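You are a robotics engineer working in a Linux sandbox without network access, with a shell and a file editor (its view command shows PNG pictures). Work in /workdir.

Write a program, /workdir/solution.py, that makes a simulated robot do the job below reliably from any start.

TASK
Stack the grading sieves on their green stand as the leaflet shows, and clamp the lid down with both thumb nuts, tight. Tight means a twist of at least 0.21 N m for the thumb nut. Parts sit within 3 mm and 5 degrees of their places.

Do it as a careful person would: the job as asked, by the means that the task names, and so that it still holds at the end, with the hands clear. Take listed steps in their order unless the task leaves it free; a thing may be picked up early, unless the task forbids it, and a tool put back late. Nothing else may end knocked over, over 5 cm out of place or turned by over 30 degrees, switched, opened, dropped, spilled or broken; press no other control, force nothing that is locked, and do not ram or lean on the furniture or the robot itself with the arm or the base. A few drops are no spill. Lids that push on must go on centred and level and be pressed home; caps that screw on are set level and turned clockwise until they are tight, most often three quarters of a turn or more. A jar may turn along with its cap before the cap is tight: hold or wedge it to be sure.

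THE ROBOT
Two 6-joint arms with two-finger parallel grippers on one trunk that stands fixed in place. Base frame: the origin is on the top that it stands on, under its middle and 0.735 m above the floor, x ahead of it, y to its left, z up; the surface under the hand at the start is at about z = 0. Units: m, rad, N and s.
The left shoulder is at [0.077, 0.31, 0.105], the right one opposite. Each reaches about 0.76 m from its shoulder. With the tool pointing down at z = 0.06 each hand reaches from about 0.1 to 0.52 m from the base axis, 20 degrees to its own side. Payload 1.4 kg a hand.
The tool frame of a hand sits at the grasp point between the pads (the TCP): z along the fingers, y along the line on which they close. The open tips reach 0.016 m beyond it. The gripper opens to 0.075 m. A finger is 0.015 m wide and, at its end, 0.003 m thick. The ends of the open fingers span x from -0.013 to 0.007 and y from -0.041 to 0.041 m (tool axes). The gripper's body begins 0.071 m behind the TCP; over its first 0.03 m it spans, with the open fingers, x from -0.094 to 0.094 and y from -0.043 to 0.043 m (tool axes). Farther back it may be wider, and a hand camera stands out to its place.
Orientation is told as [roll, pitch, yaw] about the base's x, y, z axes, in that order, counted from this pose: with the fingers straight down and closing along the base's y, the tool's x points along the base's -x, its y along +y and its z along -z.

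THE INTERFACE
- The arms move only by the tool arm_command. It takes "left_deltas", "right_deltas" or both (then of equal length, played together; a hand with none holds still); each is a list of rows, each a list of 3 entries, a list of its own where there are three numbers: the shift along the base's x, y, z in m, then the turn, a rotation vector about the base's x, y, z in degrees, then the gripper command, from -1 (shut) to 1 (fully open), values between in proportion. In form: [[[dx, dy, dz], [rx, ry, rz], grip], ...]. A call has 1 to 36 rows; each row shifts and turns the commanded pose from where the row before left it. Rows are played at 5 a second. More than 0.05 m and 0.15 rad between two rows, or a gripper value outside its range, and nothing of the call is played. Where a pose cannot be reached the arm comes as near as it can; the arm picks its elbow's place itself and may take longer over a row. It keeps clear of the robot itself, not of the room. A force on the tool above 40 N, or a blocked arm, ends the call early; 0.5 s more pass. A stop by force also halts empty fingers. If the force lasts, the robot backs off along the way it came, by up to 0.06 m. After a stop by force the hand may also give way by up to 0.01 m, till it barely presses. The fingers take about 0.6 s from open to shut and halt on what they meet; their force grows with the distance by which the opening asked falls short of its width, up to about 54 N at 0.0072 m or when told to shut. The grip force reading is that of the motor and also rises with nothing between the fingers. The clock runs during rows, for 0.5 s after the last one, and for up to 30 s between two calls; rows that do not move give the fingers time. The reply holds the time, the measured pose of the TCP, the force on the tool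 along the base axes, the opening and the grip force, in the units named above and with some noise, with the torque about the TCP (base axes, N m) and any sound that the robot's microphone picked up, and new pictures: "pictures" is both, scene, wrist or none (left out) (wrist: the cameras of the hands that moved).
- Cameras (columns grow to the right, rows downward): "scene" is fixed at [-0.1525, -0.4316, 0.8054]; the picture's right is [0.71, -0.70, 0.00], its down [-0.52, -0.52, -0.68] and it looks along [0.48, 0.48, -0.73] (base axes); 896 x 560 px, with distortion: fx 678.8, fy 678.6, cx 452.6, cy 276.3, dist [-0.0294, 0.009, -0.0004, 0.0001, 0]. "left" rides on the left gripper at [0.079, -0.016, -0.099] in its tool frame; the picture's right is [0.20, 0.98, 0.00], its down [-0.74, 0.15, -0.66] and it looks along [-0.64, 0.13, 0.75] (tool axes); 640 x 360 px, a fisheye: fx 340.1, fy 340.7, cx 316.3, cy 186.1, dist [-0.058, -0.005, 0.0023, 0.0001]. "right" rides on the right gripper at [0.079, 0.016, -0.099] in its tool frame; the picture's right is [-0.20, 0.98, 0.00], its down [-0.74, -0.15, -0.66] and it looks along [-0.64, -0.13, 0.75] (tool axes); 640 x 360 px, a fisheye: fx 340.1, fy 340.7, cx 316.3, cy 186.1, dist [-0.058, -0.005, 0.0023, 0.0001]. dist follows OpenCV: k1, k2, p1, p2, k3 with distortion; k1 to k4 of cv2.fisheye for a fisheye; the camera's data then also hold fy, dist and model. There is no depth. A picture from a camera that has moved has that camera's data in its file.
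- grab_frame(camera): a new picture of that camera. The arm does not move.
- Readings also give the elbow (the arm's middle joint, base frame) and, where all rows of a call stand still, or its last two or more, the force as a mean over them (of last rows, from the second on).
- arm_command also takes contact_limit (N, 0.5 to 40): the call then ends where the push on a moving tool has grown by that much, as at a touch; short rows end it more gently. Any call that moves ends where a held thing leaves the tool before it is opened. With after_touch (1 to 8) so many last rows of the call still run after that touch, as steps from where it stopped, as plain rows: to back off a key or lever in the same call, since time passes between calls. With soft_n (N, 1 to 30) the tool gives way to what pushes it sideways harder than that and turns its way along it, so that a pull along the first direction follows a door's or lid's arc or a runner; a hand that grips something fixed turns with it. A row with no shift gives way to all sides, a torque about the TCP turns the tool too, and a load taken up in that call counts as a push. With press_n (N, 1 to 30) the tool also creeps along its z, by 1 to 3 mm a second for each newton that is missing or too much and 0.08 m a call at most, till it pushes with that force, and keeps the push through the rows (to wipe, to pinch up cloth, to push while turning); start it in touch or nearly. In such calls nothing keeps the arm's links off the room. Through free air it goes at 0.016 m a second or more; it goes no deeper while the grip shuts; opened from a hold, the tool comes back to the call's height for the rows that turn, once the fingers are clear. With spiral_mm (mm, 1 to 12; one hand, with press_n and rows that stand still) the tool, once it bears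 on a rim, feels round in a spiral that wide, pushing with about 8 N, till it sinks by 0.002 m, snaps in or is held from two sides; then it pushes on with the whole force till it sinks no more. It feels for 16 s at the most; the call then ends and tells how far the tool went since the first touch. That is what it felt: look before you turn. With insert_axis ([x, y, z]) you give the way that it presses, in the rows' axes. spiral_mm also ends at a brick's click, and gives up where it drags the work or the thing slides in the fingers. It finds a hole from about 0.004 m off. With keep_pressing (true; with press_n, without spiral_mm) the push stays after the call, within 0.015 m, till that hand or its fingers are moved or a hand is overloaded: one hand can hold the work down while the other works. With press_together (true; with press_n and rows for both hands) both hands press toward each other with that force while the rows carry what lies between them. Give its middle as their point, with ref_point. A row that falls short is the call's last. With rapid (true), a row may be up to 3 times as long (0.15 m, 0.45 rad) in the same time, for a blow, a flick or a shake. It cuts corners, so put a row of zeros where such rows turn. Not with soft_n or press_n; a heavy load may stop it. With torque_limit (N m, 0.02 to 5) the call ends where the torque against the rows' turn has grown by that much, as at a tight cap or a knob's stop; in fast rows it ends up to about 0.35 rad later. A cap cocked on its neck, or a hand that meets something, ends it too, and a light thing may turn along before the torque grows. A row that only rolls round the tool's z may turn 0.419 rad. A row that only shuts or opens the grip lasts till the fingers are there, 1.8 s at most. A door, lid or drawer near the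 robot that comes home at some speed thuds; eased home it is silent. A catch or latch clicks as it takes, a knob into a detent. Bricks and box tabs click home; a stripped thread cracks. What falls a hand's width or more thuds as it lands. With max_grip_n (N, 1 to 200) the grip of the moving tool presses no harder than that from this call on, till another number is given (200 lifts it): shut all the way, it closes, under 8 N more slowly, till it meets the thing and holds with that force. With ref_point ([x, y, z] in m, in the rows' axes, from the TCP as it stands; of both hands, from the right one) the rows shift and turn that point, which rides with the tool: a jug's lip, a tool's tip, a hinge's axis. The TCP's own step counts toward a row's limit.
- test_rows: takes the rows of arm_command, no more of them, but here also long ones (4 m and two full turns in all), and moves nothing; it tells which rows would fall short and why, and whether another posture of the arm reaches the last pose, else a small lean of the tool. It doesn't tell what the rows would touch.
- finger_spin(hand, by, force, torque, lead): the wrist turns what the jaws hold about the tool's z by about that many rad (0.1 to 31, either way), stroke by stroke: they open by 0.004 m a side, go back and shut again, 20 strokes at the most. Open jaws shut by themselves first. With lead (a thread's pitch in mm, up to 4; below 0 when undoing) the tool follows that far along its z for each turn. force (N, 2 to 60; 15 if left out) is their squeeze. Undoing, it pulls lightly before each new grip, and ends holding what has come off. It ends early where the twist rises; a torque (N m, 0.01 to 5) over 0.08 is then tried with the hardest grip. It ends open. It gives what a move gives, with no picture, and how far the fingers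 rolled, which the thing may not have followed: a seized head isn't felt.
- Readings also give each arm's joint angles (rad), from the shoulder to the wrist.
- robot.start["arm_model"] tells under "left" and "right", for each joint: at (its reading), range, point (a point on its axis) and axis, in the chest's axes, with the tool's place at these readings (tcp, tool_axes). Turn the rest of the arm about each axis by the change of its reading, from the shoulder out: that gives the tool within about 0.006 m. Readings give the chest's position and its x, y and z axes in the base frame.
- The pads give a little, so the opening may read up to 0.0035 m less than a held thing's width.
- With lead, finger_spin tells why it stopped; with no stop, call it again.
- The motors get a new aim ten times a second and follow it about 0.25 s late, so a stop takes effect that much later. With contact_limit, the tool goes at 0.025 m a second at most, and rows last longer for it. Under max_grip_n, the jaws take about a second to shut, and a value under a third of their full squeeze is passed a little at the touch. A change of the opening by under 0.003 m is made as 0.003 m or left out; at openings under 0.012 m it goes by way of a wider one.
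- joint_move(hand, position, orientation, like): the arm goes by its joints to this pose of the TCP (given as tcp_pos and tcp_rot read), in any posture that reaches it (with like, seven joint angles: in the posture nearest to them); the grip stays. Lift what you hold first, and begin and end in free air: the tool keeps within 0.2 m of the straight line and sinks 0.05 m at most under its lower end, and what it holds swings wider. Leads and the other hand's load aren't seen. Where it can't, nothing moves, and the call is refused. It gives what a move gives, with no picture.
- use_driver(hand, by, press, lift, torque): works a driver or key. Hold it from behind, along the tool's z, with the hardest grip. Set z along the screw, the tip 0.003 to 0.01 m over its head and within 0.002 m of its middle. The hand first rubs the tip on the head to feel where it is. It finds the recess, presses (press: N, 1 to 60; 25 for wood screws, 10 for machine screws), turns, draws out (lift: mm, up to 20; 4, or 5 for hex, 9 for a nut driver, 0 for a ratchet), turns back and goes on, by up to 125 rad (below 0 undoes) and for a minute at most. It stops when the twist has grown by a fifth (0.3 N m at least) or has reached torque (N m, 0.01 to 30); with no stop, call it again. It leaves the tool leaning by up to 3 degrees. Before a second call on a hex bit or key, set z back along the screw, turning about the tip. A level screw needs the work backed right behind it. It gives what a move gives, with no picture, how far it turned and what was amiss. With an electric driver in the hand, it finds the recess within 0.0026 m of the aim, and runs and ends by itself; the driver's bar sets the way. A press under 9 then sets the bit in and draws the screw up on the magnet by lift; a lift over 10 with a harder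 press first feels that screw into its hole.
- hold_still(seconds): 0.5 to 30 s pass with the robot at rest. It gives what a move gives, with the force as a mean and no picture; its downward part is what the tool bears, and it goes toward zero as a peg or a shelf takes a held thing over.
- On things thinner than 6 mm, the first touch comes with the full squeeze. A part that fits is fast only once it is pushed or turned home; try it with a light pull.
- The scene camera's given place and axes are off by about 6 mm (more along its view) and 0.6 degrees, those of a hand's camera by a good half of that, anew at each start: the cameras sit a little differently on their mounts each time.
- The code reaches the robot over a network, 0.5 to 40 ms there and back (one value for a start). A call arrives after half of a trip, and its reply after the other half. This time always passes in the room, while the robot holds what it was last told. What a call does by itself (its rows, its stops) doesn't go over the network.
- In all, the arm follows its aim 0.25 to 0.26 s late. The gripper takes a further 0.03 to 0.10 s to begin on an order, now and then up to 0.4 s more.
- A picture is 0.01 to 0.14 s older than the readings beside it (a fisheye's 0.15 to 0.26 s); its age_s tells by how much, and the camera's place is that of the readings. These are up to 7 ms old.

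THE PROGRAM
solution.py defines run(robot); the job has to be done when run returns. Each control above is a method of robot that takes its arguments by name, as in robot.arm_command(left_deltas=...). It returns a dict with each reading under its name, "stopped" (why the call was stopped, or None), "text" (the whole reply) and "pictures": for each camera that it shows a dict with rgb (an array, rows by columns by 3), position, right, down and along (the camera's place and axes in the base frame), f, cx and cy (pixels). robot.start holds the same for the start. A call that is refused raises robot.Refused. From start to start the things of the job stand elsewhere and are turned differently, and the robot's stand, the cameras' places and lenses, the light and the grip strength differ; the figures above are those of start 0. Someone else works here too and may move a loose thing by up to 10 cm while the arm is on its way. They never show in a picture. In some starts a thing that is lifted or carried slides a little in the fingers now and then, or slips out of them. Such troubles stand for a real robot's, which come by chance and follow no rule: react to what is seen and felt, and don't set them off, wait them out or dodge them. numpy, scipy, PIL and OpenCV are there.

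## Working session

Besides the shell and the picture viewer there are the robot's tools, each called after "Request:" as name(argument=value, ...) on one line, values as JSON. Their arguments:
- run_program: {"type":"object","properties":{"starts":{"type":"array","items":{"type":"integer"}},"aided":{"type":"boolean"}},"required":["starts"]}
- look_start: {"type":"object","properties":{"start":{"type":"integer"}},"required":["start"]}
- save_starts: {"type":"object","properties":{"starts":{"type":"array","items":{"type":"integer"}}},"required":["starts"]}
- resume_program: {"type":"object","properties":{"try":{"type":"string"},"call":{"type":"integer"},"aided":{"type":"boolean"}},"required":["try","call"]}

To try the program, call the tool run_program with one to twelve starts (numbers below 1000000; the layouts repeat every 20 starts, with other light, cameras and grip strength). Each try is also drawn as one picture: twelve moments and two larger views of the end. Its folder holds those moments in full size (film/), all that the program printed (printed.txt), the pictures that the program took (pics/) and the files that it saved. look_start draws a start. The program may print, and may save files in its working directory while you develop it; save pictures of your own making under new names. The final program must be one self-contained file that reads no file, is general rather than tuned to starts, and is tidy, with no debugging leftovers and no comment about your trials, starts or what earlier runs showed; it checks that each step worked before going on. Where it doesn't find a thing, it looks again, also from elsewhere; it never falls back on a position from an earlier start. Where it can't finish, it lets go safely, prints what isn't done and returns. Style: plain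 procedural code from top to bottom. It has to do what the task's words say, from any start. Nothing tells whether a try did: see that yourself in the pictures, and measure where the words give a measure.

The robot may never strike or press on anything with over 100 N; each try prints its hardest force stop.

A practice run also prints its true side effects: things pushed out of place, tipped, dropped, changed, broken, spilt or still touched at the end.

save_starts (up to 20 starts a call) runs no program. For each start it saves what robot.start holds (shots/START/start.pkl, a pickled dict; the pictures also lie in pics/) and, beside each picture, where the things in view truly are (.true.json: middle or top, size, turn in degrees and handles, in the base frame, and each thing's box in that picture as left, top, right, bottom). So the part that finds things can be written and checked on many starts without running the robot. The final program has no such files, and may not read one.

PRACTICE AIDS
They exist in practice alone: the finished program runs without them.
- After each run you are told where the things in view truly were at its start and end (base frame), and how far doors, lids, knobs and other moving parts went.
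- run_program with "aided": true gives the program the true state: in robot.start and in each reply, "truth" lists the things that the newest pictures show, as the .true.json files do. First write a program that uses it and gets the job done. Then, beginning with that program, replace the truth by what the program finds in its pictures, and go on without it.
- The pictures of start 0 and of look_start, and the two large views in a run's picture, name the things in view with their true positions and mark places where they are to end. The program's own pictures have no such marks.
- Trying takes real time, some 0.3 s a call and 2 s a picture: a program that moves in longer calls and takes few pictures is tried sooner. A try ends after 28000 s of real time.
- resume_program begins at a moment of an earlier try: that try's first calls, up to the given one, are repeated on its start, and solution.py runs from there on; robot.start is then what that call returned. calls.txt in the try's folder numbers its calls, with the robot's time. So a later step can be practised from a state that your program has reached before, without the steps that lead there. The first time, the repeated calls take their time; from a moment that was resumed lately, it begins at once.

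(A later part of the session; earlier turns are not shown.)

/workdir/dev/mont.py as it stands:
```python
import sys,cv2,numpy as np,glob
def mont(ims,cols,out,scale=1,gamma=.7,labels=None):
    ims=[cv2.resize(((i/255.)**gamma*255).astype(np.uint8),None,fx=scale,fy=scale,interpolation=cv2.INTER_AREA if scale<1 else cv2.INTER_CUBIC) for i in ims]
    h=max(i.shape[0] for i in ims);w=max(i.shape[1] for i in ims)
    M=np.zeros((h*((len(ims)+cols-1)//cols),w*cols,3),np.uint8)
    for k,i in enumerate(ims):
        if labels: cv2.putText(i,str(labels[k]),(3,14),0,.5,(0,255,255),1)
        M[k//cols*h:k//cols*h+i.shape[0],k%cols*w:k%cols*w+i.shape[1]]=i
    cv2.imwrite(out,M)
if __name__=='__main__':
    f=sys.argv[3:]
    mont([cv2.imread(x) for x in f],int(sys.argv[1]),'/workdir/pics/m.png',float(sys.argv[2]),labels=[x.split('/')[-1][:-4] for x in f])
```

View /workdir/pics/m611.png

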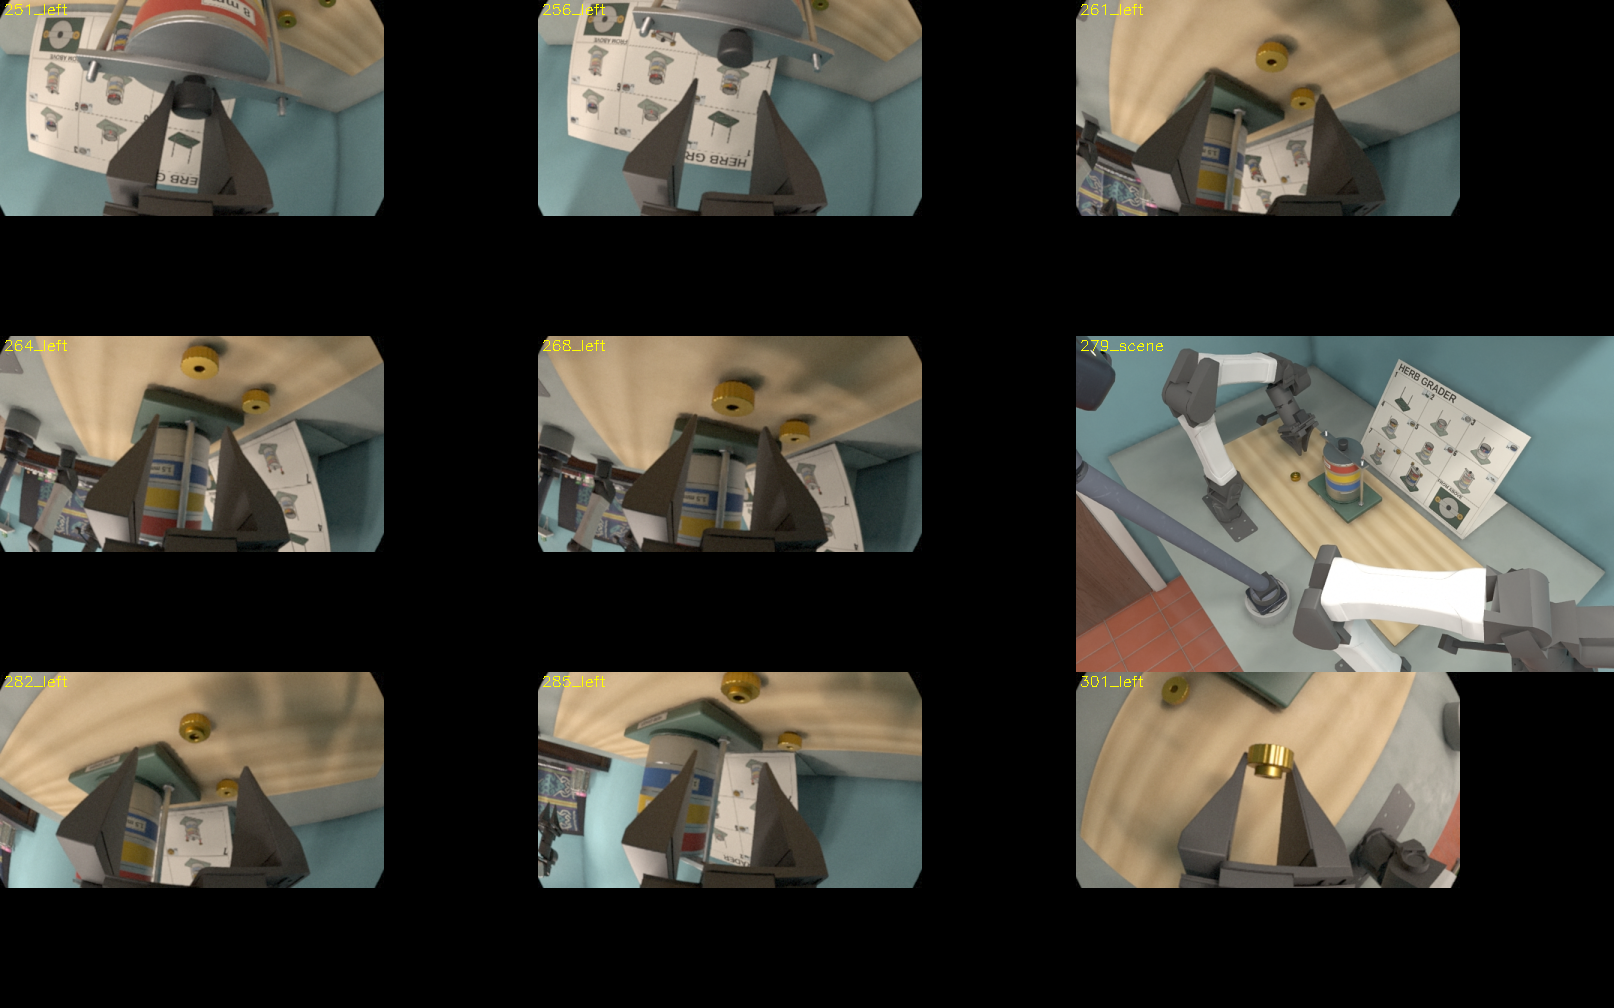

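View /workdir/pics/ends.png

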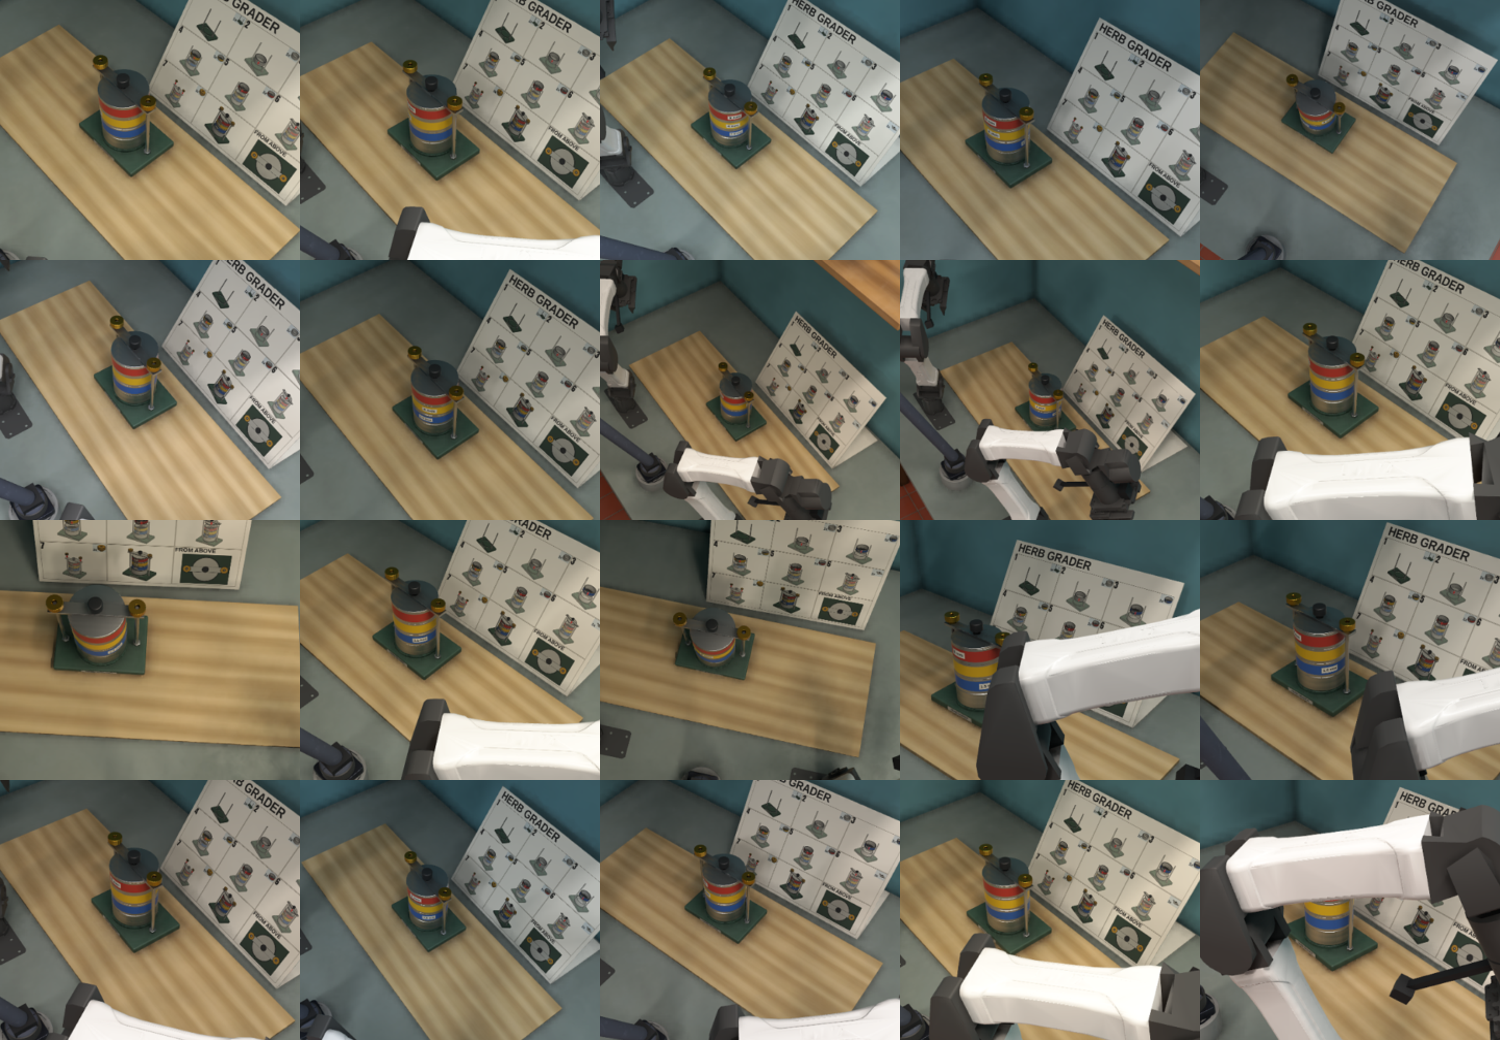

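```bash
cd /workdir; p=runs/060_start625/pics; python3 dev/mont.py 3 0.7 $p/123_left.png $p/127_left.png $p/142_scene.png $p/145_left.png $p/148_left.png $p/154_left.png; cat runs/059_start61?/printed.txt runs/060_start62?/printed.txt | grep -o "twist of [0-9.]*" | sort | sed -n '1p;$p'; cat runs/059_start61?/printed.txt runs/060_start62?/printed.txt | grep -c Trying; grep -nE "open\(|import os|pickle|truth|np\.load|imread|imwrite" solution.py
```

```text
twist of 0.52
twist of 0.74
6
```

View /workdir/pics/m.png

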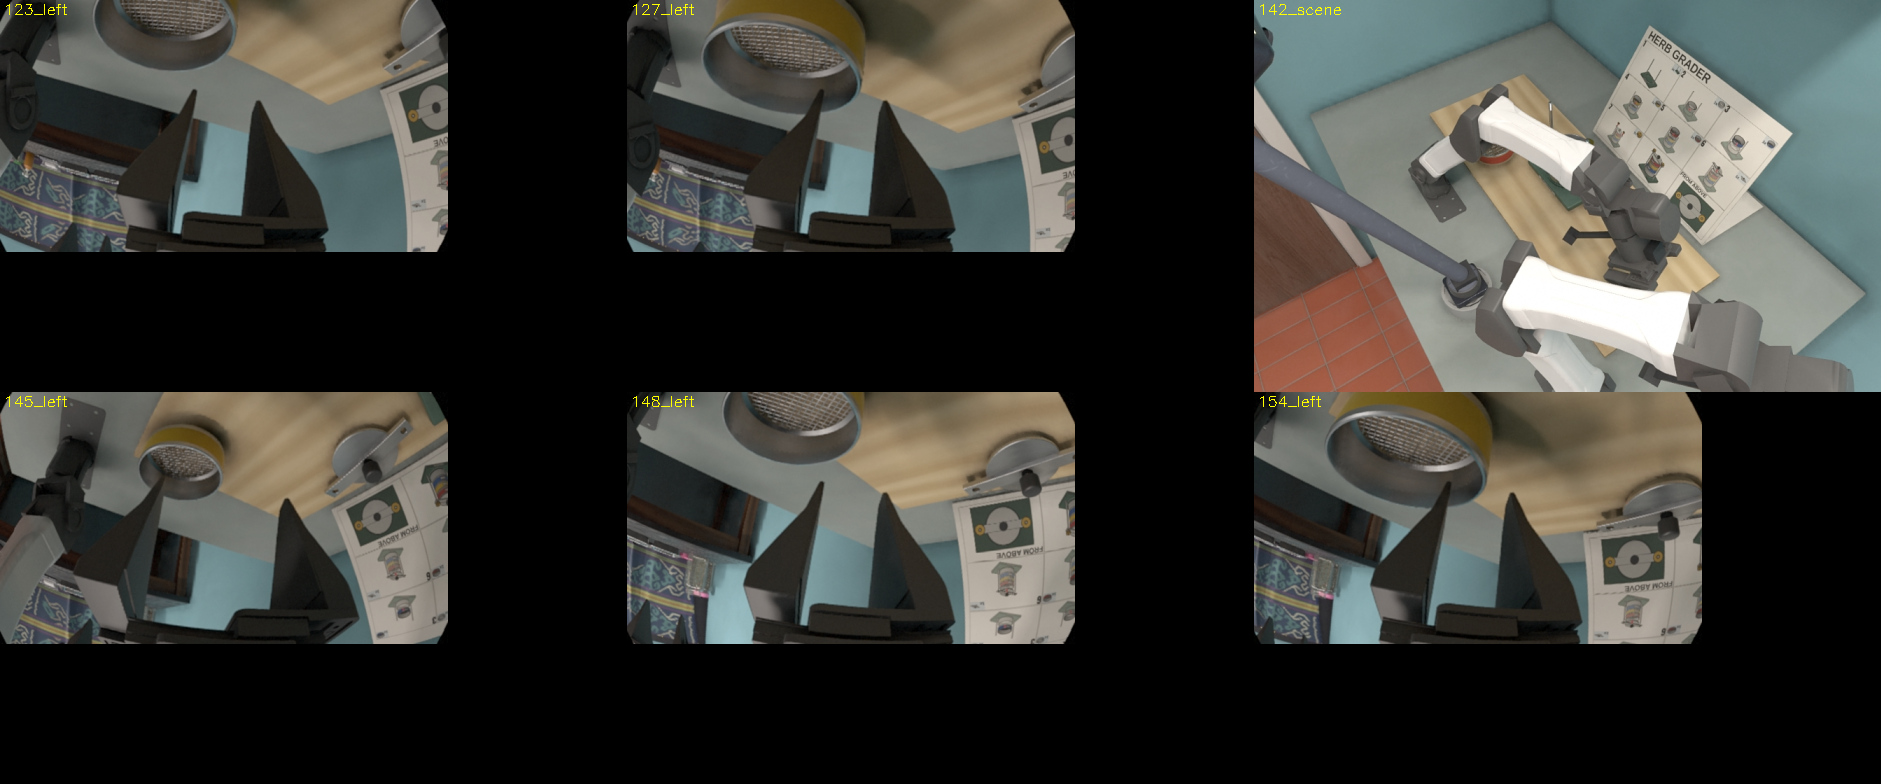

